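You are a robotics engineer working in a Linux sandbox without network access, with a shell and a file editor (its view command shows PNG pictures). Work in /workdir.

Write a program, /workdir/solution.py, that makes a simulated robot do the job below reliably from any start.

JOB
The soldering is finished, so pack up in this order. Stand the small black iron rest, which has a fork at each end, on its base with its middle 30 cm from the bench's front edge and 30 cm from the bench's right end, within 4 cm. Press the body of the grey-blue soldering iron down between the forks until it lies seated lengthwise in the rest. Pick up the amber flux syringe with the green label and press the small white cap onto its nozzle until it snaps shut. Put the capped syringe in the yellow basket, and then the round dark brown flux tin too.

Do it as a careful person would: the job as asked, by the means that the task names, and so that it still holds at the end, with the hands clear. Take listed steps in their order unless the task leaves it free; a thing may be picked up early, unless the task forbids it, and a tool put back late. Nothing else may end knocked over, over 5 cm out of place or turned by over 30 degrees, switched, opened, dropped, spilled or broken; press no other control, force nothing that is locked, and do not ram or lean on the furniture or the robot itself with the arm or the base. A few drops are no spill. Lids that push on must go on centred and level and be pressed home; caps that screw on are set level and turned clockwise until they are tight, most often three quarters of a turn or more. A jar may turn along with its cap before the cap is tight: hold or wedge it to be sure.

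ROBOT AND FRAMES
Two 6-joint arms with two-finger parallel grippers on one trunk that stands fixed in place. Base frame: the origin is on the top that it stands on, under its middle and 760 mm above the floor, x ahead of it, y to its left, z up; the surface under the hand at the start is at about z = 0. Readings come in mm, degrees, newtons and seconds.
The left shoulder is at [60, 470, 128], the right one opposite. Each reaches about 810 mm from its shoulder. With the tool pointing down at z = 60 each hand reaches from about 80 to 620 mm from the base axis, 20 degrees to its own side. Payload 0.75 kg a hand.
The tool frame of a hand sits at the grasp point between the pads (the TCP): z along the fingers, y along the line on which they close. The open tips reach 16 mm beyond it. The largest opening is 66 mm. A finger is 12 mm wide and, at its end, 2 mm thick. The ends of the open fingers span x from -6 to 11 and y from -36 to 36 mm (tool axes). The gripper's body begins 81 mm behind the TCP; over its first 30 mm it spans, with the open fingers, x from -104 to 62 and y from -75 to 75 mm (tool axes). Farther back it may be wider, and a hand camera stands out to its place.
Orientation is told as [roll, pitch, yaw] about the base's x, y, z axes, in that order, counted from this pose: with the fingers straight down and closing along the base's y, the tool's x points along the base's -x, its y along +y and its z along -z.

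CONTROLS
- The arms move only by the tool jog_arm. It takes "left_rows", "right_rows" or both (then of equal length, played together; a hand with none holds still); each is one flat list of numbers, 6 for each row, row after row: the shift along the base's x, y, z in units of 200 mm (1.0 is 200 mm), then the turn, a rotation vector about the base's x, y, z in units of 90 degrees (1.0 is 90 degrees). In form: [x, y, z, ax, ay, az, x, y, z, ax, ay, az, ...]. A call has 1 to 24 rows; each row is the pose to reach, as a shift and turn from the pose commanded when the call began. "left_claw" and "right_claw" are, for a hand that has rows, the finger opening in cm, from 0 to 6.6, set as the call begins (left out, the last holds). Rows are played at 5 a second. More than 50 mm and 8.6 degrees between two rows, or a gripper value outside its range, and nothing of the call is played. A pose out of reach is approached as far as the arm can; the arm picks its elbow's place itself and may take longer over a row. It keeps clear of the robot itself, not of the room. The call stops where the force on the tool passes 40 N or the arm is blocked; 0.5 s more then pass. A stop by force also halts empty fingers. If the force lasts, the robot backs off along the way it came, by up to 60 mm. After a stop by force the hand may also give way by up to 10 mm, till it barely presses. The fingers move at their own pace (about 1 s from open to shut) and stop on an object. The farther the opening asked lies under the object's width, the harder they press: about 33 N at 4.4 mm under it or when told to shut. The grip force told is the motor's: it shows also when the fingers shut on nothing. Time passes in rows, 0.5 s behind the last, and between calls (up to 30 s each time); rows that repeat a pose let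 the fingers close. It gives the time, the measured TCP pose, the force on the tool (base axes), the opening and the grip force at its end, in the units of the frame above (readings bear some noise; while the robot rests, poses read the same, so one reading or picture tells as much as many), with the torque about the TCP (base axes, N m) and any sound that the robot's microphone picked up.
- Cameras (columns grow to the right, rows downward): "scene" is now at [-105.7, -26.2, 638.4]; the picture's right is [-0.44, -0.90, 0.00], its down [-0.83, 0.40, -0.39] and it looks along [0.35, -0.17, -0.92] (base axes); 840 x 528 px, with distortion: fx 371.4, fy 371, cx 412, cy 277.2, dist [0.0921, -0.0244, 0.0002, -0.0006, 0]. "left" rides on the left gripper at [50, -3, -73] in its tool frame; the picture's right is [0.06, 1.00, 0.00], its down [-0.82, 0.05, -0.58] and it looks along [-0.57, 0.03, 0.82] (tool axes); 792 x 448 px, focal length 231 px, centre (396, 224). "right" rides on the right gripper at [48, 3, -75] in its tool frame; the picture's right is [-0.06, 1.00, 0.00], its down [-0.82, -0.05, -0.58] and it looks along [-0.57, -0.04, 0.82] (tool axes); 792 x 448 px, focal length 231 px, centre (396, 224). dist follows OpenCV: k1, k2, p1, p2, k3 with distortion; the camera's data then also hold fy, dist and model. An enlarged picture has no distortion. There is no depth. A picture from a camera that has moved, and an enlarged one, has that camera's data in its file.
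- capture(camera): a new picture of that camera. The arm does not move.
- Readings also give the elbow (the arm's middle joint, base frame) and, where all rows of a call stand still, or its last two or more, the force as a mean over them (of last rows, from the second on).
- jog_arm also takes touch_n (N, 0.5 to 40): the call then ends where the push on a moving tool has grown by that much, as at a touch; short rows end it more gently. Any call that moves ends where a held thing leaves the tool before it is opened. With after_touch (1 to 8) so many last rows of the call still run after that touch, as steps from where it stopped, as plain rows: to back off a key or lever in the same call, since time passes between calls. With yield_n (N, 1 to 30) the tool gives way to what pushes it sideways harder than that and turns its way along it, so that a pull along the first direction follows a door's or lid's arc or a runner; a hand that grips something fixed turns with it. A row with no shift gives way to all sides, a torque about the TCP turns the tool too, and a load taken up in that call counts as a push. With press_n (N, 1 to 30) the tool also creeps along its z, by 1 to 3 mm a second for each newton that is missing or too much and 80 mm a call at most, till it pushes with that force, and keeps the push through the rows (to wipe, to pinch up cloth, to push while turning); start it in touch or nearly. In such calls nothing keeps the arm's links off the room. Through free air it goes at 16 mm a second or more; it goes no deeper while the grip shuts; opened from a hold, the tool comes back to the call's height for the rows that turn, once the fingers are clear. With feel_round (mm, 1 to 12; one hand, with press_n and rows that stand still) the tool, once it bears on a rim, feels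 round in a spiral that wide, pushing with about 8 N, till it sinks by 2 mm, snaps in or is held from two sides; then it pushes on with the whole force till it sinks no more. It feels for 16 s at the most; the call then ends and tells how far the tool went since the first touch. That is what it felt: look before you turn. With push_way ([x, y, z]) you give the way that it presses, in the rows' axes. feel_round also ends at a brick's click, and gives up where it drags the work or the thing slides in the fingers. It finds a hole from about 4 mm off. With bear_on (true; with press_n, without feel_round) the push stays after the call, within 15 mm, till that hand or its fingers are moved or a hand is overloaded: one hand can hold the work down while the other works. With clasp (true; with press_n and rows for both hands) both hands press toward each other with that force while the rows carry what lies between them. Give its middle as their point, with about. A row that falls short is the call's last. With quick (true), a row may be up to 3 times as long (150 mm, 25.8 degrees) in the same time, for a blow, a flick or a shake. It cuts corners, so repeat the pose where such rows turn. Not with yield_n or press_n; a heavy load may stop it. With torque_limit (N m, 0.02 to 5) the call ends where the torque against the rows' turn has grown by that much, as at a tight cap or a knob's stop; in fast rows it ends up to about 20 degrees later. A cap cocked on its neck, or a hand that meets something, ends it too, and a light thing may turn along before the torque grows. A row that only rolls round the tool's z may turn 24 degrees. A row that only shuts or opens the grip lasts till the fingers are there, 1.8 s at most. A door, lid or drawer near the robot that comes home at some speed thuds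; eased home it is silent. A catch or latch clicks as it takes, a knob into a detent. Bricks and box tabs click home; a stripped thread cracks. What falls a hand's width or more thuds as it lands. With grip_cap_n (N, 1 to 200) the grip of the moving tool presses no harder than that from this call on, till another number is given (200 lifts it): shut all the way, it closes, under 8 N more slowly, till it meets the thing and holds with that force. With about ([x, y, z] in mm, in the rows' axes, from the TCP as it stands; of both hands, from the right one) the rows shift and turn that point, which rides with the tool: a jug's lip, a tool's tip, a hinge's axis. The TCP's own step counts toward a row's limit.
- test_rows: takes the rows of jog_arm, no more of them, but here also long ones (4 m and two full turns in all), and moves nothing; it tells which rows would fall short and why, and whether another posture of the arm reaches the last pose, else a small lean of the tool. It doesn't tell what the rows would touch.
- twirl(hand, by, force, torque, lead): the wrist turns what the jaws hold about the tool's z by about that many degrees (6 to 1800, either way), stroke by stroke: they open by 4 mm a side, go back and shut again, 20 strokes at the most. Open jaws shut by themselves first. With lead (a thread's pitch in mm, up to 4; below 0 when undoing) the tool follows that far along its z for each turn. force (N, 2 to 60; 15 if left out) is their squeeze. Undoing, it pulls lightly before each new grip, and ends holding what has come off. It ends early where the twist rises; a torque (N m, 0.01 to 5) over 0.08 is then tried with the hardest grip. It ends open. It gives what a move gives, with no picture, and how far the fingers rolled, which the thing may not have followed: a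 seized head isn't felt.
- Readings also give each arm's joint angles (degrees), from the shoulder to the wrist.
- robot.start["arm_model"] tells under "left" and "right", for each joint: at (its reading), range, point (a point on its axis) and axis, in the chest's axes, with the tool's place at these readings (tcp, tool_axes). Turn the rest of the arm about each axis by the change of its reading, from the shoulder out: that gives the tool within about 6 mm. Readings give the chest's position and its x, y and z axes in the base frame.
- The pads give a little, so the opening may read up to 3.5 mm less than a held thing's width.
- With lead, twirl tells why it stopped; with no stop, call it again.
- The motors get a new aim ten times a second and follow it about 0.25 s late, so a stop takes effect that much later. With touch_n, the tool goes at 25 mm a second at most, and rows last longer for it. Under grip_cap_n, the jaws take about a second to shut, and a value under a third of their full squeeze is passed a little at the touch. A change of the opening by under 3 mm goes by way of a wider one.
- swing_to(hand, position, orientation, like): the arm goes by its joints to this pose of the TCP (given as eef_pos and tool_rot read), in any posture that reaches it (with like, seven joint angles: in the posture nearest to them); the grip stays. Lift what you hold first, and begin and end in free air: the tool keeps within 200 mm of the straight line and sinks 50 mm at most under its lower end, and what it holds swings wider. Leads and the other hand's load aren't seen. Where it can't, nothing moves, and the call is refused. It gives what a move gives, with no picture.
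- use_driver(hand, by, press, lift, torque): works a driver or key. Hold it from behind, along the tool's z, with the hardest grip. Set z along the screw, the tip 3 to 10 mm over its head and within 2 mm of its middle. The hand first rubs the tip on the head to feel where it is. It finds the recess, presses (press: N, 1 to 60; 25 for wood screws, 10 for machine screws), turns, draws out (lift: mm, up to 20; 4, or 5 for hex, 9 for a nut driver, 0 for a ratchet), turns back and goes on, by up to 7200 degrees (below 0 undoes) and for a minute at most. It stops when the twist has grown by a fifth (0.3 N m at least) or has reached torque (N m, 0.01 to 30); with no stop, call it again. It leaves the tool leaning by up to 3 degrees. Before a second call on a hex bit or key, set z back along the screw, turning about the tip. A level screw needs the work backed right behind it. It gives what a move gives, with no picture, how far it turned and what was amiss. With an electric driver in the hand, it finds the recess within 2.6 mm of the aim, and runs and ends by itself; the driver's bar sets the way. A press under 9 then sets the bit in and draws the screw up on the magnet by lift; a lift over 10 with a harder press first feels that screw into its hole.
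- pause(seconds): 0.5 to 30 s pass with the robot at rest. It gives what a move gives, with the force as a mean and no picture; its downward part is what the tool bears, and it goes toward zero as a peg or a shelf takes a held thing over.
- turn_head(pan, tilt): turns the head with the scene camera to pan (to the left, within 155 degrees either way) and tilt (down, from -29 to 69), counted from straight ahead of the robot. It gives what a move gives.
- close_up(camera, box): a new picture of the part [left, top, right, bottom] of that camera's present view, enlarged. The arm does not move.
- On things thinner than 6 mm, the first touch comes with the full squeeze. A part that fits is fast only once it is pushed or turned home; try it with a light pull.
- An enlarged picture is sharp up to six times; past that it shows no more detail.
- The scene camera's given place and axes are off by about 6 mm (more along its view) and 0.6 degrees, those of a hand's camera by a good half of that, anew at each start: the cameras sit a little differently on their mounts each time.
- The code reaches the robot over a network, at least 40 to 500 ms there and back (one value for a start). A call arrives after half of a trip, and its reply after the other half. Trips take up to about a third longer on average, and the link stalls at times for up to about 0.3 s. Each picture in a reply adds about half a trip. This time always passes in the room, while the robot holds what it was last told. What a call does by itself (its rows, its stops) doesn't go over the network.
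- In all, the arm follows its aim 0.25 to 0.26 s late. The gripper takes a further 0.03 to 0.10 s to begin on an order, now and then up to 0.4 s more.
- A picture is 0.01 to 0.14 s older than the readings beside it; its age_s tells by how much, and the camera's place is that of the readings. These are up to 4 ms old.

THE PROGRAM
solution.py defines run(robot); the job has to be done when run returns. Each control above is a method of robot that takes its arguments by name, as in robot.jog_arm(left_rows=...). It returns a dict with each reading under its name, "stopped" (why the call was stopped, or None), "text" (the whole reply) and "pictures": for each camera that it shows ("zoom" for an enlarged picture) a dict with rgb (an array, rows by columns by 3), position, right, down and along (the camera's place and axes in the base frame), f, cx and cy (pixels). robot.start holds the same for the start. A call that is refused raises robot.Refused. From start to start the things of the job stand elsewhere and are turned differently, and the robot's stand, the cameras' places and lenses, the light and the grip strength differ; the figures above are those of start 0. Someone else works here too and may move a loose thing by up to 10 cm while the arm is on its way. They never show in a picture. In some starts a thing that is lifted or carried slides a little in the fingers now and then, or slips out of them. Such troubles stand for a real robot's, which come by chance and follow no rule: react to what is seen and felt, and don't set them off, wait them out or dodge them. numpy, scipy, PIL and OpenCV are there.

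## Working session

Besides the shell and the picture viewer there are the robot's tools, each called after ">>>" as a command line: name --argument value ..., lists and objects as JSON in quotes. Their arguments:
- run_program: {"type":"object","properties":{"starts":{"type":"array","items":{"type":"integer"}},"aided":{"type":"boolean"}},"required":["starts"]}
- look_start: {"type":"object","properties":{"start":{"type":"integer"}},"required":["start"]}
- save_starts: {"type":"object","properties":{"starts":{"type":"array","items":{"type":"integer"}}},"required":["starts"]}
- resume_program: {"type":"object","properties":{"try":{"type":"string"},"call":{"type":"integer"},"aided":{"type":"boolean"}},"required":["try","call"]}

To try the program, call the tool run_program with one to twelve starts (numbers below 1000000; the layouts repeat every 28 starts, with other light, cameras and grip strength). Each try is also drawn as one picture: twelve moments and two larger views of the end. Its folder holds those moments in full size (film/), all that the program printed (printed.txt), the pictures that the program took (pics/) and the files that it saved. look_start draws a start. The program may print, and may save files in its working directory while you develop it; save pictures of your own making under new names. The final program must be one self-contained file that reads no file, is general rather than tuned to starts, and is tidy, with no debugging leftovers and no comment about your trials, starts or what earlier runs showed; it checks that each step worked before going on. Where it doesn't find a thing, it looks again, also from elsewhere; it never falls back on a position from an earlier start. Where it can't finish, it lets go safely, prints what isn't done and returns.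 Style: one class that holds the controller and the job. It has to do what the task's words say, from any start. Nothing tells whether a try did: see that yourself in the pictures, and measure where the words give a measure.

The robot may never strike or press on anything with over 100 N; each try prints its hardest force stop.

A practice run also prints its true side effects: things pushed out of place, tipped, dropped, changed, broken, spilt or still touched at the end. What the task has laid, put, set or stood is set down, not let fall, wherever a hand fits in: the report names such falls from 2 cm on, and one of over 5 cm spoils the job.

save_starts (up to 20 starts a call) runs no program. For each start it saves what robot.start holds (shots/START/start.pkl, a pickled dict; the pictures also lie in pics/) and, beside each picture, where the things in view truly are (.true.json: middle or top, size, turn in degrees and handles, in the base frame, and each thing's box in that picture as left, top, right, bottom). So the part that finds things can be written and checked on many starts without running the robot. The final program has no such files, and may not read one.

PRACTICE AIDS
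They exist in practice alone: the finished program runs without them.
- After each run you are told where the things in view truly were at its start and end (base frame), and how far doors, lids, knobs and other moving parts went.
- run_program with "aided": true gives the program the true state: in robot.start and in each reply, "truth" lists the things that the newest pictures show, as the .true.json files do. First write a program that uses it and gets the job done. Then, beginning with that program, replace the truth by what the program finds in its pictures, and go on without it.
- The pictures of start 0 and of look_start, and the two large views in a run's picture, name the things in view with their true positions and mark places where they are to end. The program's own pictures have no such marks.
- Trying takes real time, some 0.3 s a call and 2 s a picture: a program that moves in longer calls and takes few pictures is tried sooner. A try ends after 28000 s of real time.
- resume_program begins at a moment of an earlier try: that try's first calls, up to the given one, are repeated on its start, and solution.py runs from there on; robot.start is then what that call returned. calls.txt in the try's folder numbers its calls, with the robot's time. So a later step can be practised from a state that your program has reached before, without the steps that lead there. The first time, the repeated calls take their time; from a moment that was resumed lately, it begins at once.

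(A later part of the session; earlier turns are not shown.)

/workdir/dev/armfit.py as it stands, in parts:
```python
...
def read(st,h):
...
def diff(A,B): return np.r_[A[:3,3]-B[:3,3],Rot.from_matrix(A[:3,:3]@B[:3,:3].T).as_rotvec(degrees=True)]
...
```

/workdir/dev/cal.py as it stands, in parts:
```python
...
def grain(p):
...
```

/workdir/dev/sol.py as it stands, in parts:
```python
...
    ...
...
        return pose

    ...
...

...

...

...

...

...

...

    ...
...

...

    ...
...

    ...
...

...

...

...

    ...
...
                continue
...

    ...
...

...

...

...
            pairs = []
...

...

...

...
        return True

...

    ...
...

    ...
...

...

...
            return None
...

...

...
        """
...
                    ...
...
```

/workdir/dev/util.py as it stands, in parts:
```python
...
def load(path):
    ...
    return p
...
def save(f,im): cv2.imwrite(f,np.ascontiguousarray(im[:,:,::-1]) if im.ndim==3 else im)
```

View /workdir/pics/a.jpg

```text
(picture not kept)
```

```bash
mkdir -p /workdir/src && cd /workdir
cat > src/p0.py <<'E'
"""Pack up the soldering bench: rest, iron, capped syringe and flux tin.

The head camera is calibrated on the wood grain of the bench, which also gives a map of that grain.
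Each hand camera is calibrated on its own fingers and finds its place on the map, which corrects the
motor readings. Things are found by colour and measured by fitting their outlines. Units are mm and
degrees; a pose is a 4 x 4 matrix in the base frame; a hand's pose is that of the point between its
fingertips.
"""
from itertools import product

import cv2
import numpy as np
from numpy.linalg import inv, norm
from scipy.optimize import least_squares
from scipy.spatial import ConvexHull
from scipy.spatial.transform import Rotation

SIDE = {'right': 1, 'left': -1}
SHOULDER = {hand: np.array([60.0, -470.0 * side, 128.2]) for hand, side in SIDE.items()}
UPPER_ARM = np.array([60.0, 0.0, 300.0])
FOREARM = 300.0
WRIST_TO_TCP = 200.0
TCP_TO_TIPS = np.array([3.3, 0.0, 17.0])
JOINT_LOW = np.array([-170, -100, 22, -170, 22, -170])
JOINT_HIGH = np.array([170, 67, 174, 170, 122, 170])

MAP_CORNER = np.array([-260, -720])
MAP_SIZE = (780, 1140)
SURVEY_VIEWS = ((80, 69), (35, 42), (-40, 42), (-80, 69), (0, 69))
SEARCH_VIEWS = ((0, 69), (-70, 69), (70, 69))

RIM_HEIGHT = 94


class PackUp:
    """The controller and the job."""

    def __init__(self, robot):
        self.robot = robot
        self.state = dict(robot.start)
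        self.random = np.random.default_rng(0)
        self.shapes = self.make_shapes()
        self.mount = {camera: np.eye(4) for camera in ('scene', *SIDE)}
        self.joint_error = {hand: np.zeros(6) for hand in SIDE}
        self.aim = {hand: self.reading(hand) for hand in SIDE}
        self.holds = dict.fromkeys(SIDE)
        self.in_hand = dict.fromkeys(SIDE)
        self.places = {}
        self.cells = np.dstack([*(np.indices(MAP_SIZE) + MAP_CORNER[:, None, None]), np.zeros(MAP_SIZE)])
        self.grain = self.wood = self.overhang = None

E
cat > src/p1.py <<'E'
    # ------------------------------------------------------------------ geometry

    @staticmethod
    def frame(shift=(0, 0, 0), turn=(0, 0, 0)):
        """The pose with this position and rotation vector."""
        pose = np.eye(4)
        pose[:3, :3] = cv2.Rodrigues(np.radians(np.asarray(turn, float)))[0]
        pose[:3, 3] = shift
        return pose

    @staticmethod
    def apply(pose, points):
        return np.asarray(points, float) @ pose[:3, :3].T + pose[:3, 3]

    @staticmethod
    def step_to(start, end):
        """The shift and the rotation vector, in base axes, that lead from one pose to another."""
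        turn = Rotation.from_matrix(end[:3, :3] @ start[:3, :3].T).as_rotvec(degrees=True)
        return np.r_[end[:3, 3] - start[:3, 3], turn]

    @staticmethod
    def heading(pose):
        return np.degrees(np.arctan2(pose[1, 0], pose[0, 0]))

    def stepped(self, pose, step):
        result = self.frame(turn=step[3:]) @ pose
        result[:3, 3] = pose[:3, 3] + step[:3]
        return result

    def raised(self, pose, height):
        return self.frame((0, 0, height)) @ pose

    def pointing_down(self, point, yaw, pitch=0):
        """A hand pose with its x axis (the camera's side) toward yaw, leaning to that side by pitch."""
        return self.frame(point, (0, 0, yaw)) @ self.frame(turn=(0, pitch, 0)) @ self.frame(turn=(180, 0, 0))

    # ------------------------------------------------------------------ shapes, as lists of convex parts

    @staticmethod
    def part(points):
        hull = ConvexHull(points)
        return {'points': hull.points, 'faces': hull.simplices, 'planes': np.unique(hull.equations.round(5), axis=0)}

    def box(self, xs, ys, zs):
        return self.part(list(product(xs, ys, zs)))

    def slab(self, *levels, x=0.0):
        """A part through level rounded rectangles, each as (z, half length, half width, corner radius)."""
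        arc = np.radians(np.linspace(0, 90, 7))
        return self.part([(x + sx * (length - radius + radius * np.cos(a)), sy * (width - radius + radius * np.sin(a)), z)
                          for z, length, width, radius in levels for sx, sy, a in product((1, -1), (1, -1), arc)])

    def disc(self, *levels):
        """A part that is round about z, through (z, radius) levels."""
        return self.slab(*[(z, radius, radius, radius) for z, radius in levels])

    def rod(self, *sections, widen=1.0):
        """A part that is round about x, through (x, radius) sections."""
        return self.part([(x, widen * radius * np.cos(a), radius * np.sin(a))
                          for x, radius in sections for a in np.radians(np.arange(0, 360, 15))])

    def make_shapes(self):
        forks = [self.box(xs, ys, zs) for xs in ((30, 38), (-50, -42))
                 for ys, zs in (((-12, 12), (4, 18)), ((12, 17), (4, 28)), ((-17, -12), (4, 28)))]
        return {
            'rest': [self.slab((0, 56, 22, 5), (4, 56, 22, 5)), *forks],
            'iron': [self.slab((-8.5, 56, 8.2, 3), (-6.7, 57.7, 10, 4), (6.7, 57.7, 10, 4), (8.5, 56, 8.2, 3), x=-29.8),
                     self.rod((28, 7), (39, 4)), self.rod((39, 2.6), (75, 2.6), (87.5, 0.3))],
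            'syringe': [self.rod((-43, 9), (-37, 9), widen=4 / 3), self.rod((-37, 9), (-15, 9)),
                        self.rod((-15, 9), (21, 9)), self.rod((21, 9), (36, 9)), self.rod((36, 8.6), (43, 5))],
            'cap': [self.disc((-6, 6.3), (5, 6.3), (6, 5.6))],
            'tin': [self.disc((-5, 26), (4, 26)), self.disc((4, 26.2), (5, 26.2))],
            'basket': [self.slab((0, 93, 33, 24), (86, 112, 58, 30)),
                       self.slab((86, 119.5, 66, 38), (RIM_HEIGHT, 119.5, 66, 38))],
        }

    def fingers(self, opening):
        """Both fingers, through sections given as (z, least x, greatest x, inner y, outer y)."""
        tip, knee, root = (0, -4.7, 4.7, 0, 0.4), (-45, -19.6, 12.6, 3.7, 23), (-70, -28, 23, 6, 27.3)
        slide = (-90, -24, 18, 7, 27.3)
        return [self.part([(x, side * (opening / 2 + y), z) for z, *span in pair for x in span[:2] for y in span[2:]])
                for pair in ((tip, knee), (knee, root, slide)) for side in (1, -1)]

    # ------------------------------------------------------------------ kinematics

    def links(self, hand, joints):
        """Poses of the forearm (at the elbow) and of the hand."""
        side = SIDE[hand]
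        upper = self.frame(SHOULDER[hand], (0, 0, side * joints[0])) @ self.frame(turn=(0, joints[1], 0))
        fore = upper @ self.frame(UPPER_ARM, (0, joints[2], 0)) @ self.frame(turn=(0, 0, side * joints[3]))
        wrist = fore @ self.frame((0, 0, FOREARM), (0, joints[4], 0)) @ self.frame(turn=(0, 0, side * joints[5]))
        return fore, wrist @ self.frame(TCP_TO_TIPS + (0, 0, WRIST_TO_TCP))

    def solve(self, hand, pose):
        """True joint angles for a hand pose, with the elbow up; the arm is stretched if it is too far."""
        side = SIDE[hand]
        x, y, z = self.apply(pose, -TCP_TO_TIPS - (0, 0, WRIST_TO_TCP)) - SHOULDER[hand]
        reach, upper = norm((x, y, z)), norm(UPPER_ARM)
        crank = np.arctan2(UPPER_ARM[0], UPPER_ARM[2])
        lift = np.arccos(min(1, (reach ** 2 + upper ** 2 - FOREARM ** 2) / (2 * reach * upper)))
        bend = np.arccos(min(1, (reach ** 2 - upper ** 2 - FOREARM ** 2) / (2 * upper * FOREARM)))
        waist, shoulder, elbow = np.degrees([np.arctan2(y, x), np.arccos(z / reach) - lift - crank, bend + crank])
        rest = inv(self.frame(turn=(0, 0, waist)) @ self.frame(turn=(0, shoulder + elbow, 0))) @ pose
        roll, pitch, twist = np.degrees([np.arctan2(rest[1, 2], rest[0, 2]), np.arccos(np.clip(rest[2, 2], -1, 1)),
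                                         np.arctan2(rest[2, 1], -rest[2, 0])])
        return np.array([side * waist, shoulder, elbow, side * roll, pitch, side * twist])

    def joint_room(self, hand, pose):
        """How many degrees the tightest joint has left at a pose."""
        joints = self.solve(hand, pose) - self.joint_error[hand]
        return min((joints - JOINT_LOW).min(), (JOINT_HIGH - joints).min())

    def reading(self, hand):
        """The hand's pose as its motors tell it."""
        pose = self.frame(self.state[f'{hand}_eef_pos'])
        pose[:3, :3] = Rotation.from_euler('xyz', self.state[f'{hand}_tool_rot'], degrees=True).as_matrix()
        return pose @ self.frame(turn=(0, 180, 0)) @ self.frame(TCP_TO_TIPS)

    def correction(self, hand, error):
        """What turns the present readings into true poses, if the joints are off by error."""
        joints = np.delete(self.state[f'{hand}_joint angles'], 2)
        return self.links(hand, joints + error)[1] @ inv(self.links(hand, joints)[1])

    def pose(self, hand):
        return self.correction(hand, self.joint_error[hand]) @ self.reading(hand)

    def as_read(self, hand, pose):
        """What the motors tell when the hand is truly at this pose."""
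        return self.links(hand, self.solve(hand, pose) - self.joint_error[hand])[1]

    def opening(self, hand):
        return self.state[f'{hand}_width']

    def call(self, control, **arguments):
        reply = getattr(self.robot, control)(**arguments)
        self.state.update(reply)
        return reply

E
cat > src/p2.py <<'E'
    # ------------------------------------------------------------------ pictures

    def make_view(self, camera, picture):
        """A picture with its lens, its pose as told and as corrected, and the fingers that hide part of it."""
        told = self.frame(picture['position'])
        told[:3, :3] = Rotation.from_matrix(np.column_stack([picture[k] for k in ('right', 'down', 'along')])).as_matrix()
        pose = told @ self.mount[camera]
        if camera in SIDE:
            pose = self.correction(camera, self.joint_error[camera]) @ pose
        return {'rgb': np.asarray(picture['rgb'], np.float32), 'told': told, 'pose': pose,
                'focal': np.array([picture['f'], picture.get('fy', picture['f'])]),
                'centre': np.array([picture['cx'], picture['cy']]) - 0.5, 'dist': picture.get('dist'),
                'camera': camera, 'screens': [(self.pose(hand), self.fingers(self.opening(hand))) for hand in SIDE]}

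    def capture(self, camera):
        return self.make_view(camera, self.call('capture', camera=camera)['pictures'][camera])

    def close_up(self, view, point, radius):
        """An enlarged picture of the ball round a point, by the camera that has just taken the view."""
        middle = self.project(view, point)
        half = max(radius * view['focal'][0] / self.apply(inv(view['pose']), point)[2], view['rgb'].shape[0] / 12)
        size = view['rgb'].shape[1::-1]
        middle = np.clip(middle, 0, size)
        box = np.clip([middle - half, middle + half], 0, size).round().astype(int).ravel().tolist()
        return self.make_view(view['camera'], self.call('close_up', camera=view['camera'], box=box)['pictures']['zoom'])

    def look_round(self, pan, tilt):
        if norm(np.subtract(self.state['head pan, tilt'], (pan, tilt))) > 1:
            self.call('turn_head', pan=pan, tilt=tilt)
        return self.capture('scene')

    def project(self, view, points):
        local = self.apply(inv(view['pose']), points)
        flat = local[..., :2] / np.maximum(local[..., 2:], 1)
        if view['dist'] is not None:
            k1, k2, p1, p2, k3 = view['dist']
            square = np.minimum((flat ** 2).sum(-1, keepdims=True), 3)
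            flat = (flat * (1 + square * (k1 + square * (k2 + square * k3)) + 2 * (flat @ (p2, p1))[..., None])
                    + square * (p2, p1))
        return flat * view['focal'] + view['centre']

    @staticmethod
    def within(view, pixels):
        return ((pixels > 2) & (pixels < np.subtract(view['rgb'].shape[1::-1], 3))).all(-1)

    @staticmethod
    def sample(image, pixels):
        return cv2.remap(image, pixels.astype(np.float32), None, cv2.INTER_LINEAR, borderMode=cv2.BORDER_REPLICATE)

    @staticmethod
    def blur(image, sigma):
        return cv2.GaussianBlur(np.asarray(image, np.float32), (0, 0), sigma)

    @staticmethod
    def tones(rgb):
        """Logarithms of brightness, of red over green and of green over blue."""
        logs = np.log(rgb + 10)
        return np.stack([logs.mean(-1), logs[..., 0] - logs[..., 1], logs[..., 1] - logs[..., 2]], -1)

    def from_above(self, view, cells):
        """The view's colours at a grid of points, and which of them it shows past the fingers."""
        pixels = self.project(view, cells)
        free = np.ones(view['rgb'].shape[:2], np.uint8)
        for pose, parts in view['screens']:
            for part in parts:
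                points = self.apply(pose, part['points'])
                if self.apply(inv(view['pose']), points)[:, 2].min() > 1:
                    cv2.fillConvexPoly(free, cv2.convexHull(self.project(view, points).astype(np.int32)), 0)
        free = cv2.erode(free, np.ones((9, 9)))
        return self.sample(view['rgb'], pixels), self.within(view, pixels) & (self.sample(free, pixels) > 0)

    @staticmethod
    def window(point, radius):
        """The slices of the map that lie round a point."""
        middle = np.round(point[:2] - MAP_CORNER).astype(int)
        return tuple(slice(np.clip(m - radius, 0, size - 1), max(m + radius, 1)) for m, size in zip(middle, MAP_SIZE))

    # ------------------------------------------------------------------ calibration on the wood grain

    def against_wood(self, rgb, likely):
        """Tones relative to those of the wood, which is most of what the mask 'likely' covers."""
        tones = self.tones(self.blur(rgb, 1.2))
        return tones - (np.median(tones[likely], axis=0) if likely.any() else 0)

    def grain_of(self, view, cells, likely):
        """The pattern of the wood at a grid of points on the bench, and where it is seen."""
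        rgb, shown = self.from_above(view, cells)
        tones = self.against_wood(rgb, likely & shown)
        wood = shown & (abs(tones - (-0.1, 0.02, 0)) < (0.6, 0.1, 0.14)).all(-1)
        wood = cv2.erode(cv2.medianBlur(wood.astype(np.uint8), 5), np.ones((5, 5)))

        def smooth(image, sigma):
            return self.blur(image * wood, sigma) / (self.blur(wood, sigma) + 1e-4)

        pattern = tones[..., 0] - smooth(tones[..., 0], 6)
        return (wood * pattern / np.sqrt(smooth(pattern ** 2, 8) + 2e-5)).astype(np.float32), wood > 0

    @staticmethod
    def match_grain(cells, pattern, reference, shared, reach, stride):
        """Patches of one pattern: their places, their places in the other, and how sure each axis is."""
        half, found = 17, []
        cover = cv2.blur(shared.astype(np.float32), (2 * half + 1, 2 * half + 1))
        edge = half + reach
        for i, j in product(*(range(edge, size - edge, stride) for size in shared.shape)):
            if cover[i, j] < 0.7:
                continue
            scores = cv2.matchTemplate(reference[i - edge:i + edge + 1, j - edge:j + edge + 1],
                                       pattern[i - half:i + half + 1, j - half:j + half + 1], cv2.TM_CCORR_NORMED)
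            _, best, _, (b, a) = cv2.minMaxLoc(scores)
            if best > 0.5 and 0 < a < 2 * reach and 0 < b < 2 * reach:
                before, after = scores[(a - 1, a), (b, b - 1)], scores[(a + 1, a), (b, b + 1)]
                sharpness = 2 * best - before - after + 1e-6
                shift = np.subtract((a, b), reach) + (after - before) / (2 * sharpness)
                found.append([cells[i, j], cells[i, j] + (*shift, 0), (*np.sqrt(sharpness * 10), 0)])
        return np.reshape(found, (-1, 3, 3)).transpose(1, 0, 2)

    @staticmethod
    def on_bench(pose, rays):
        """Where rays, given in the frame of a camera with this pose, meet the bench."""
        rays = rays @ pose[:3, :3].T
        return pose[:3, 3] - rays * pose[2, 3] / rays[:, 2:]

    def calibrate_head(self):
        """Find the head camera's mount that makes its views of the bench agree, and map the grain."""
        views = [self.look_round(*head) for head in SURVEY_VIEWS]
        beside_mast = (abs(self.cells[..., 0] - 30) < 70) & (abs(abs(self.cells[..., 1]) - 200) < 120)
        mount = np.zeros(6)

        def disagreement(guess):
            poses = [view['told'] @ self.frame(guess[:3], guess[3:]) for view in views]
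            gaps = [((self.on_bench(pose, rays) - self.on_bench(poses[-1], others)) * weights).ravel()
                    for pose, (rays, others, weights) in zip(poses, pairs)]
            return np.concatenate([*gaps, guess / (25, 25, 40, 3, 3, 3)])

        for reach, scales in ((36, (8, 2, 0.5)), (5, (0.2,)), (0, ())):
            for view in views:
                view['pose'] = view['told'] @ self.frame(mount[:3], mount[3:])
            patterns, woods = zip(*(self.grain_of(view, self.cells, beside_mast) for view in views))
            pairs = []
            for view, pattern, wood in zip(views[:-1] if reach else (), patterns, woods):
                here, there, weights = self.match_grain(self.cells, pattern, patterns[-1], wood & woods[-1], reach, 18)
                pairs.append((self.apply(inv(view['pose']), here), self.apply(inv(views[-1]['pose']), there), weights))
            for scale in scales:
                mount = least_squares(disagreement, mount, loss='cauchy', f_scale=scale).x
        self.mount['scene'] = self.frame(mount[:3], mount[3:])
        self.wood = np.any(woods, axis=0)
        self.grain = (np.sum(patterns, axis=0) / np.maximum(np.sum(woods, axis=0), 1)).astype(np.float32)

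    def register(self, view, doubt):
        """Correct a hand's joint errors, known to 'doubt' degrees, by the grain in its view; say if that worked."""
        hand = view['camera']
        error = known = self.joint_error[hand]
        mounted = view['told'] @ self.mount[hand]
        window = self.window(view['pose'][:3, 3], 330)
        cells, trial = self.cells[window], dict(view)

        def misfit(guess):
            gaps = (self.on_bench(self.correction(hand, guess) @ mounted, rays) - there) * weights
            return np.r_[gaps.ravel(), 0.15 * (guess - known) / doubt]

        for reach, scales in ((int(12 + 8 * doubt), (6, 2, 0.5)), (8, (0.5, 0.2)), (4, (0.2,))):
            pattern, wood = self.grain_of(trial, cells, self.wood[window])
            here, there, weights = self.match_grain(cells, pattern, self.grain[window], wood & self.wood[window], reach, 13)
            if len(here) < 25:
                return False
            rays = self.apply(inv(trial['pose']), here)
            for scale in scales:
                error = least_squares(misfit, error, loss='cauchy', f_scale=scale).x
            trial = self.with_error(view, error)
        agree = norm(misfit(error)[:-6].reshape(-1, 3), axis=1) < 0.5
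        if agree.sum() < 25 or agree.mean() < 0.6:
            return False
        self.joint_error[hand] = error
        view.update(trial)
        return True

    def with_error(self, view, error):
        """A hand's newest view, placed as it is if the joints are off by error."""
        hand = view['camera']
        correction = self.correction(hand, error)
        screens = [(correction @ self.reading(hand) if owner == hand else pose, parts)
                   for owner, (pose, parts) in zip(SIDE, view['screens'])]
        return {**view, 'pose': correction @ view['told'] @ self.mount[hand], 'screens': screens}

    def look(self, hand):
        view = self.capture(hand)
        self.register(view, 0.7)
        return view

    def calibrate_hand(self, view):
        """Find a hand camera's mount from the fingers in its view, then the joint errors; say if that worked."""
        hand = view['camera']
        told = self.reading(hand)
        tips, roots = np.split(np.array(self.fingers(self.opening(hand))), 2)
        seen, quality = told, 0
        for spread in ((5, 5, 7, 0, 0, 0), (2, 2, 2, 0.2, 0.2, 0.2)):
            seen, quality = self.fit(tips, seen, [{**view, 'pose': view['told'], 'screens': [(seen, roots)]}], spread)
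        if quality < 0.6:
            return False
        self.mount[hand] = inv(view['told']) @ told @ inv(seen) @ view['told']
        return self.register(self.with_error(view, self.joint_error[hand]), 3)

    # ------------------------------------------------------------------ fitting outlines

    def hidden(self, eye, points, pose, part, margin):
        """Which points have a convex part, grown by margin, between them and the eye."""
        planes, local = part['planes'], inv(pose)
        start = self.apply(local, eye) @ planes[:, :3].T + planes[:, 3] - margin
        end = self.apply(local, points) @ planes[:, :3].T + planes[:, 3] - margin
        crossing = start / np.where(start == end, 1e-9, start - end)
        enters = np.where(end <= start, crossing, 0).max(1).clip(0)
        return enters < np.where(end > start, crossing, 1).min(1).clip(None, 1)

    def outline(self, parts, pose, view):
        """Points on the visible outlines of the parts, and the outlines' normals in the picture."""
        points, normals = [], []
        spacing = norm(np.ptp(np.vstack([part['points'] for part in parts]), axis=0)) ** 0.5 / 7
        for part in parts:
            corners = self.apply(pose, part['points'])
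            ring = corners[cv2.convexHull(self.project(view, corners).astype(np.float32), returnPoints=False).ravel()]
            ring = np.vstack([ring, ring[0]])
            run = np.r_[0, np.cumsum(norm(np.diff(ring, axis=0), axis=1))]
            marks = np.arange(spacing / 2, run[-1], spacing)
            points.append(np.column_stack([np.interp(marks, run, column) for column in ring.T]))
            along = np.diff(self.project(view, ring), axis=0)[np.searchsorted(run, marks) - 1]
            normals.append(along[:, ::-1] * (1, -1) / (norm(along, axis=1, keepdims=True) + 1e-9))
        points, normals = np.vstack(points), np.vstack(normals)
        visible = self.within(view, self.project(view, points))
        for place, screen, margin in [(pose, parts, -0.2), *((*screen, 0.7) for screen in view['screens'])]:
            for part in screen:
                visible &= ~self.hidden(view['pose'][:3, 3], points, place, part, margin)
        return points[visible], normals[visible]

    def edge_profiles(self, parts, pose, view, reach, tolerance):
        """For each outline point: how edge-like the view is along its normal, and how a change of pose moves it."""
        points, normals = self.outline(parts, pose, view)
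        if not len(points):
            return None
        scale = view['focal'][0] / np.median(self.apply(inv(view['pose']), points)[:, 2])
        step = max(0.5, 0.12 * scale)
        count = int(min(reach * scale / step, 300)) + 6
        pixels = self.project(view, points)
        lines = pixels[:, None] + normals[:, None] * step * np.arange(-count, count + 1)[:, None]
        sideways = normals[:, None, ::-1] * (2 * step, -2 * step)
        image = self.blur(view['rgb'], 1.2 * step)
        tones = self.tones(np.mean([self.sample(image, lines + k * sideways) for k in (-1, 0, 1)], axis=0))
        change = np.pad(norm((tones[:, 4:] - tones[:, :-4]) * (1, 2, 1.5), axis=2), ((0, 0), (2, 2)))
        peaks = (change >= cv2.dilate(change, np.ones((1, 5)))) * change ** 3 / (change ** 3 + 0.09 ** 3)
        width = max(tolerance * scale / step, 1.8)
        profiles = np.max([np.roll(peaks, k, axis=1) * np.exp(-0.5 * (k / width) ** 2)
                           for k in range(-int(2.5 * width), int(2.5 * width) + 1)], axis=0)
        profiles[:, (0, -1)] = 0
        local = self.apply(inv(pose), points)
        slopes = [((self.project(view, self.apply(pose @ self.frame(d[:3], d[3:]), local)) - pixels) * normals).sum(1)
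                  for d in np.eye(6) * 0.1]
        return profiles.astype(np.float32), np.array(slopes) / (0.1 * step)

    def fit(self, parts, pose, views, spread):
        """The pose near a guess at which the parts' outlines lie on edges, and the share of them that does.

        The spread tells how far the guess may be off, as shifts and turns along the guess's own axes.
        """
        guess, spread, total, quality = pose, np.array(spread, float), np.zeros(6), 0.0
        for share, tolerance in ((1, 1.0), (0.4, 0.6), (0.15, 0.4)):
            reach = 3 + 3 * share * spread.max()
            evidence = [found for view in views if (found := self.edge_profiles(parts, pose, view, reach, tolerance))]
            count = sum(len(profiles) for profiles, _ in evidence)
            if count < 12:
                return guess, 0.0
            mean, scatter = np.zeros(6), np.diag(spread * share)
            for _ in range(7):
                tries = mean + self.random.normal(size=(1200, len(scatter))) @ scatter
                scores = sum(self.sample(profiles, np.dstack(np.broadcast_arrays(
                    tries @ slopes + profiles.shape[1] // 2, np.arange(len(profiles))))).sum(1)
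                    for profiles, slopes in evidence) / count
                best = np.argsort(0.004 * (((total + tries) / (spread + 1e-9)) ** 2).sum(1) - scores)[:40]
                mean, quality = tries[best[:5]].mean(0), scores[best[0]]
                scatter = (tries[best] - mean) / np.sqrt(len(best))
            total += mean
            pose = guess @ self.frame(total[:3], total[3:])
        return pose, float(quality)

E
cat > build.sh <<'E'
#!/bin/sh
cd /workdir; cat src/p*.py $1 > solution.py; cat src/p*.py > dev/sol.py
E
chmod +x build.sh; ./build.sh
cat > dev/off.py <<'E'
import sys,glob,time,pickle,types; sys.path.insert(0,'/workdir/dev')
from util import load,save
from sol import *
np.set_printoptions(suppress=True,linewidth=200,precision=2)
def records(run):
    log=[l for l in pickle.load(open(run+'/log.pkl','rb'))]
    out=[]
    for i,l in enumerate(log):
        for c in l['pics']:
            out.append(dict(l,i=i,file=f'{run}/pics/{i:03d}_{c}.png',cam=c if c!='zoom' else l['kw']['camera'],zoom=c=='zoom'))
    return out
def view(J,r):
    J.state.update(r['state']); return J.make_view(r['cam'],load(r['file']))
def boot(run,n=5):
    R=records(run)
    J=PackUp(types.SimpleNamespace(start=R[0]['state']))
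    S=[r for r in R if r['cam']=='scene' and not r['zoom']]
    S=S[1:6] if len(S)>5 else ([S[0]]*2+S[1:])[-5:]
    it=iter(S); J.look_round=lambda *a: view(J,next(it))
    J.calibrate_head(); del J.look_round
    return J,R
def draw(J,v,items,pad=25,size=None):
    im=v['rgb'].astype(np.uint8).copy()
    P=[J.project(v,J.outline(p,T,v)[0]) for p,T in items]; A=np.vstack(P+[J.project(v,items[0][1][:3,3])[None]])
    lo=np.clip(A.min(0)-pad,0,np.array(im.shape[1::-1])-20).astype(int); hi=np.maximum(A.max(0)+pad,lo+20).astype(int)
    im=im[lo[1]:hi[1],lo[0]:hi[0]]; size=size or 380; s=size/max(im.shape[:2]); im=cv2.resize(im,None,fx=s,fy=s,interpolation=cv2.INTER_CUBIC)
    for p,c in zip(P,[(0,255,0),(255,0,255),(0,255,255),(255,0,0)]):
        for u,w in (p-lo+.5)*s-.5: cv2.circle(im,(int(round(u)),int(round(w))),1,c,-1)
    o=np.zeros((size,size,3),np.uint8); o[:im.shape[0],:im.shape[1]]=im[:size,:size]; return o
def tile(ims,cols=4,f='pics/a.jpg'):
    ims=list(ims)+[ims[0]*0]*(-len(ims)%cols); save(f,np.vstack([np.hstack(ims[i:i+cols]) for i in range(0,len(ims),cols)]))
E
cat > /tmp/t.py <<'E'
import sys; sys.path.insert(0,'dev')
from off import *
for run in sys.argv[1:]:
    t=time.time(); J,R=boot(run); print(run,J.step_to(np.eye(4),J.mount['scene']),time.time()-t)
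    for h in SIDE:
        H=[r for r in R if r['cam']==h and not r['zoom']]
        for r in (H[1],H[2],H[-3],H[1]):
            t=time.time(); ok=J.calibrate_hand(view(J,r)); print(h,ok,J.step_to(np.eye(4),J.mount[h]),J.joint_error[h],round(time.time()-t,1))
        D=[]
        for r in H[2:]:
            v=view(J,r); a=J.pose(h); ok=J.register(v,.7); d=J.step_to(a,J.pose(h)); D.append(f"{norm(d[:3]):.1f}/{norm(d[3:]):.1f}" if ok else 'X')
        print('   ',*D)
E
python3 /tmp/t.py runs/007_start40 runs/007_start45 runs/007_start39
```

```text
runs/007_start40 [-3.29  1.79  3.18  0.43 -0.01  0.56] 3.2845892906188965
right True [ 2.6   3.9   6.7   0.31 -0.14  0.15] [ 0.13  0.71 -0.56 -1.97  1.23  2.15] 0.5Traceback (most recent call last):
  File "/tmp/t.py", line 8, in <module>
    t=time.time(); ok=J.calibrate_hand(view(J,r)); print(h,ok,J.step_to(np.eye(4),J.mount[h]),J.joint_error[h],round(time.time()-t,1))
                                       ~~~~^^^^^
  File "/workdir/dev/off.py", line 13, in view
    J.state.update(r['state']); return J.make_view(r['cam'],load(r['file']))
                                                            ~~~~^^^^^^^^^^^
  File "/workdir/dev/util.py", line 3, in load
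    p=json.load(open(path[:-4]+'.json'))
                ~~~~^^^^^^^^^^^^^^^^^^^
FileNotFoundError: [Errno 2] No such file or directory: 'runs/007_start40/pics/014_right.json'
```

```bash
cd /workdir && python3 - <<'E'
s=open('dev/off.py').read()
s=s.replace("""    out=[]
""","""    out=[]; F={c:iter(sorted(glob.glob(f'{run}/pics/*_{c}.png'),key=lambda f:int(f.split('/')[-1].split('_')[0]))) for c in ('scene','left','right','zoom')}
""").replace("file=f'{run}/pics/{i:03d}_{c}.png'","file=next(F[c],None)")
open('dev/off.py','w').write(s)
E
python3 /tmp/t.py runs/007_start40 runs/007_start45 runs/007_start39
```

```text
runs/007_start40 [-3.29  1.79  3.18  0.43 -0.01  0.56] 3.109694719314575
right True [ 2.6   3.9   6.7   0.31 -0.14  0.15] [ 0.13  0.71 -0.56 -1.97  1.23  2.15] 0.5
right True [2.86 3.67 6.99 0.23 0.02 0.2 ] [ 0.02  0.54 -0.45 -1.95  1.33  2.01] 0.5
right True [ 2.97  3.5   7.09  0.18 -0.07  0.26] [ 0.14  0.45 -0.56 -1.95  1.57  2.07] 0.6
right True [ 2.57  3.91  6.66  0.3  -0.12  0.16] [ 0.12  0.68 -0.51 -1.97  1.18  2.15] 0.5
    0.9/0.2 0.2/0.1 0.4/0.2 0.4/0.2 0.2/0.1 0.7/0.3 0.8/0.4 1.7/0.4 1.7/0.7 3.0/0.5 2.6/0.6 0.3/0.1 1.8/0.2 2.2/0.0 1.8/0.0 3.0/0.6
left True [  4.09   2.42 -11.67   0.01   0.02  -0.05] [ 0.51 -0.08 -0.08 -0.99  0.27 -2.59] 0.5
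left True [  4.28   2.1  -11.82   0.01   0.01   0.  ] [ 0.47 -0.13 -0.01 -0.88  0.18 -2.65] 0.4
left True [  4.78   1.97 -12.26   0.04   0.07   0.02] [ 0.11  0.29 -0.4  -0.74  0.63 -3.05] 0.4
left True [  4.03   2.35 -11.67  -0.     0.04  -0.08] [ 0.5  -0.07 -0.09 -0.99  0.29 -2.63] 0.5
    0.5/0.1 0.3/0.1 0.3/0.1 0.9/0.2 0.7/0.2 0.8/0.1 1.6/0.1 1.9/0.3 1.8/0.4 1.0/0.1
runs/007_start45 [ 0.04  6.12 12.26  0.69  0.28  0.13] 2.886842966079712
right True [ 0.63  2.98 -0.52  0.18 -0.22  0.47] [-0.27  0.59 -0.41 -2.52  1.53 -2.78] 0.5
right True [ 0.34  2.41 -1.21  0.12 -0.12  0.42] [-0.63  0.63 -0.41 -2.28  1.48 -3.07] 0.5
right True [ 0.57  2.2  -0.09  0.05 -0.19  0.55] [ 0.07  0.44 -0.69 -2.32  2.02 -2.51] 0.4
right True [ 0.57  2.9  -0.37  0.16 -0.19  0.43] [-0.3   0.61 -0.46 -2.51  1.59 -2.76] 0.5
    1.0/0.3 0.4/0.0 0.3/0.1 0.1/0.1 0.3/0.1 1.3/0.4 1.8/1.3 2.2/0.6 1.6/1.1 2.8/0.4 2.6/0.7 0.3/0.0 2.3/0.2 1.9/0.1 1.7/0.1 X
left True [ 1.89  2.61 -1.29  0.03  0.1  -0.22] [-0.37 -0.47  0.11  0.    0.41  2.37] 0.5
left True [ 2.13  3.08 -2.01 -0.01  0.01 -0.17] [-0.3  -0.4   0.31  0.08  0.18  2.33] 0.4
left True [ 1.86  2.   -2.75 -0.01 -0.   -0.01] [-0.25  0.41 -0.64 -0.03  1.18  2.7 ] 0.5
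left True [ 1.77  2.59 -1.29  0.01  0.16 -0.26] [-0.4  -0.46  0.11  0.03  0.42  2.26] 0.5
    0.8/0.2 0.4/0.1 0.5/0.1 1.4/0.5 1.9/0.2 0.5/0.2 1.5/0.9 1.5/0.7 2.0/0.9 1.1/0.2
runs/007_start39 [ 0.14  3.06 -7.84  0.27 -0.37  0.18] 2.895906448364258
right True [-2.57 -0.57 -3.56  0.11 -0.08 -0.01] [ 1.84  0.89 -0.81 -5.56  0.43  2.43] 0.5
right True [-2.64 -0.8  -3.49  0.07 -0.01 -0.05] [ 1.82  0.92 -0.88 -5.58  0.58  2.35] 0.5
right True [-2.51 -0.9  -3.48  0.01 -0.02 -0.08] [ 1.74  1.05 -1.5  -5.6   1.07  2.47] 0.4
right True [-2.58 -0.57 -3.56  0.11 -0.07 -0.01] [ 1.84  0.88 -0.81 -5.57  0.43  2.42] 0.5
    0.3/0.1 0.4/0.1 0.3/0.1 0.3/0.1 0.1/0.1 1.2/0.3 1.8/0.1 2.3/0.3 2.0/0.3 2.5/0.4 1.6/0.2 0.4/0.1 0.9/0.2 1.7/0.1 2.0/0.1 X
left True [ 0.21  3.06  8.06  0.3   0.08 -0.33] [ 2.04  0.59  0.13  0.36 -2.55  4.13] 0.5
left True [ 0.46  3.42  7.68  0.3   0.11 -0.32] [ 1.68  0.57  0.23  0.3  -2.63  4.08] 0.4
left True [ 0.24  3.15  6.88  0.22  0.08 -0.18] [ 1.19 -0.18  0.81  0.53 -2.69  3.4 ] 0.4
left True [ 0.2   3.02  8.11  0.29  0.08 -0.32] [ 2.06  0.6   0.11  0.36 -2.52  4.14] 0.5
    2.3/0.3 0.5/0.1 0.5/0.0 2.1/0.3 4.6/0.3 2.0/0.5 0.4/0.5 2.2/0.5 2.6/0.1 2.4/0.5
```

```bash
cd /workdir
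cat > /tmp/t2.py <<'E'
import sys,json; sys.path.insert(0,'dev')
from off import *
N={'rest':('soldering iron rest',0,0),'iron':('cordless soldering iron',8.5,0),'syringe':('flux syringe',9,180),'tin':('burnt flux tin',5,0),'basket':('yellow basket',0,0),'cap':('cap',6,0)}
pr={'rest':('rest',[(x,y,4) for x in (-20,-10,0,10) for y in (-12,0,12)]),'iron':('iron',[(x,0,8.5) for x in (-10,0,10,20)]),
'amber':('syringe',[(-26,0,9),(28,0,9),(-20,0,9)]),'green':('syringe',[(x,y,8) for x in (-10,-5,5,10,15) for y in (-4,0,4)]),'tin':('tin',[(x,y,2) for x in(-14,14) for y in (-14,14)]+[(18,0,2),(-18,0,2),(0,18,2),(0,-18,2)]),'basket':('basket',[(-60,-62,94),(-60,62,94),(-116,-20,94)]),'inside':('basket',[(-60,-20,94),(-50,-30,94),(-40,-10,94)]),'cap':('cap',[(0,0,6)]),'wallet':('basket',[(50,-30,113),(30,-70,113),(70,0,113)]),'floor':('basket',[(x,-360,0) for x in(250,-30,-60)]),'sheet':('basket',[(x,110,0) for x in(70,590,600)])}
S={k:[] for k in pr}; Q={k:[] for k in N}; E={k:[] for k in N}; ims=[]
for s in range(40):
    st=pickle.load(open(f'shots/{s}/start.pkl','rb')); J=PackUp(types.SimpleNamespace(start=st)); v=J.make_view('scene',st['pictures']['scene'])
    T={t['name']:t for t in json.load(open(f'shots/{s}/pics/000_scene.true.json'))['things']}
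    T['cap']=dict(centre=np.array(T['flux syringe']['centre'])-[121,-166,9]+[220,-100,6],yaw=0)
    rgb,ok=J.from_above(v,J.cells); b=(abs(J.cells[..., 0] - 30) < 70) & (abs(abs(J.cells[..., 1]) - 200) < 120)
    m=np.median(J.tones(rgb)[b&ok],0); F={}; off=np.zeros(3)
    for k in ('syringe','rest','iron','tin','basket','cap'):
        n,z,dy=N[k]
        if n not in T: continue
        g=J.frame(off+(*T[n]['centre'][:2],z),(0,0,T[n]['yaw']+dy))
        F[k],q=J.fit(J.shapes[k],g,[v],(7,7,0,0,0,2) if k=='syringe' else (3,3,0,0,0,3)); Q[k].append(q); E[k].append(J.step_to(g,F[k])[[0,1,5]])
        if k=='syringe': off=F[k][:3,3]-g[:3,3]
        if s in(1,5,9): ims.append(draw(J,v,[(J.shapes[k],F[k])],8,250))
    for k,(n,pts) in pr.items():
        if n in F: S[k].append(np.median(J.tones(J.sample(v['rgb'],J.project(v,J.apply(F[n],pts))[None])[0]),0)-m)
for k,v in S.items(): v=np.array(v); print(k,v.mean(0),v.std(0),v.min(0),v.max(0))
for k in Q: print(k,np.percentile(Q[k],[0,10,50,100]),np.abs(E[k]).max(0))
tile(ims,6)
E
time python3 /tmp/t2.py
```

```text
rest [-0.27 -0.15 -0.1 ] [0.04 0.01 0.01] [-0.38 -0.16 -0.12] [-0.17 -0.13 -0.08]
iron [ 0.17 -0.27 -0.22] [0.07 0.04 0.04] [-0.21 -0.29 -0.24] [0.25 0.01 0.  ]
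amber [0.21 0.06 0.44] [0.08 0.09 0.09] [-0.27 -0.48  0.04] [0.33 0.11 0.48]
green [-0.22 -0.35  0.02] [0.15 0.05 0.02] [-0.45 -0.42 -0.01] [ 0.33 -0.11  0.09]
tin [-0.34 -0.06  0.02] [0.13 0.02 0.03] [-0.52 -0.11 -0.07] [ 0.07 -0.02  0.07]
basket [ 0.5  -0.1   0.96] [0.22 0.03 0.4 ] [-0.02 -0.2   0.24] [ 0.74 -0.05  1.99]
inside [-0.01 -0.06  2.33] [0.13 0.02 0.36] [-0.27 -0.15  1.31] [ 0.4  -0.04  2.85]
cap [ 0.85 -0.15 -0.09] [0.25 0.04 0.03] [-0.24 -0.2  -0.16] [0.97 0.03 0.01]
wallet [-0.05 -0.2  -0.15] [0.06 0.01 0.01] [-0.19 -0.21 -0.17] [ 0.14 -0.18 -0.13]
floor [ 0.13 -0.1  -0.04] [0.06 0.03 0.02] [-0.07 -0.16 -0.13] [ 0.24 -0.01 -0.01]
sheet [ 0.85 -0.16 -0.1 ] [0.05 0.02 0.01] [ 0.71 -0.19 -0.13] [ 0.93 -0.07 -0.03]
rest [0.45 0.6  0.69 0.82] [8.08 7.74 1.72]
iron [0.27 0.64 0.78 0.93] [ 3.38 15.59  1.28]
syringe [0.4  0.75 0.79 0.85] [15.09 17.28  1.21]
tin [0.31 0.67 0.72 0.8 ] [4.16 9.33 1.32]
basket [0.48 0.54 0.61 0.7 ] [9.93 6.36 3.21]
cap [0.13 0.75 0.83 0.91] [3.96 3.55 0.69]
real	0m20.123s
user	0m36.122s
sys	0m0.583s
```

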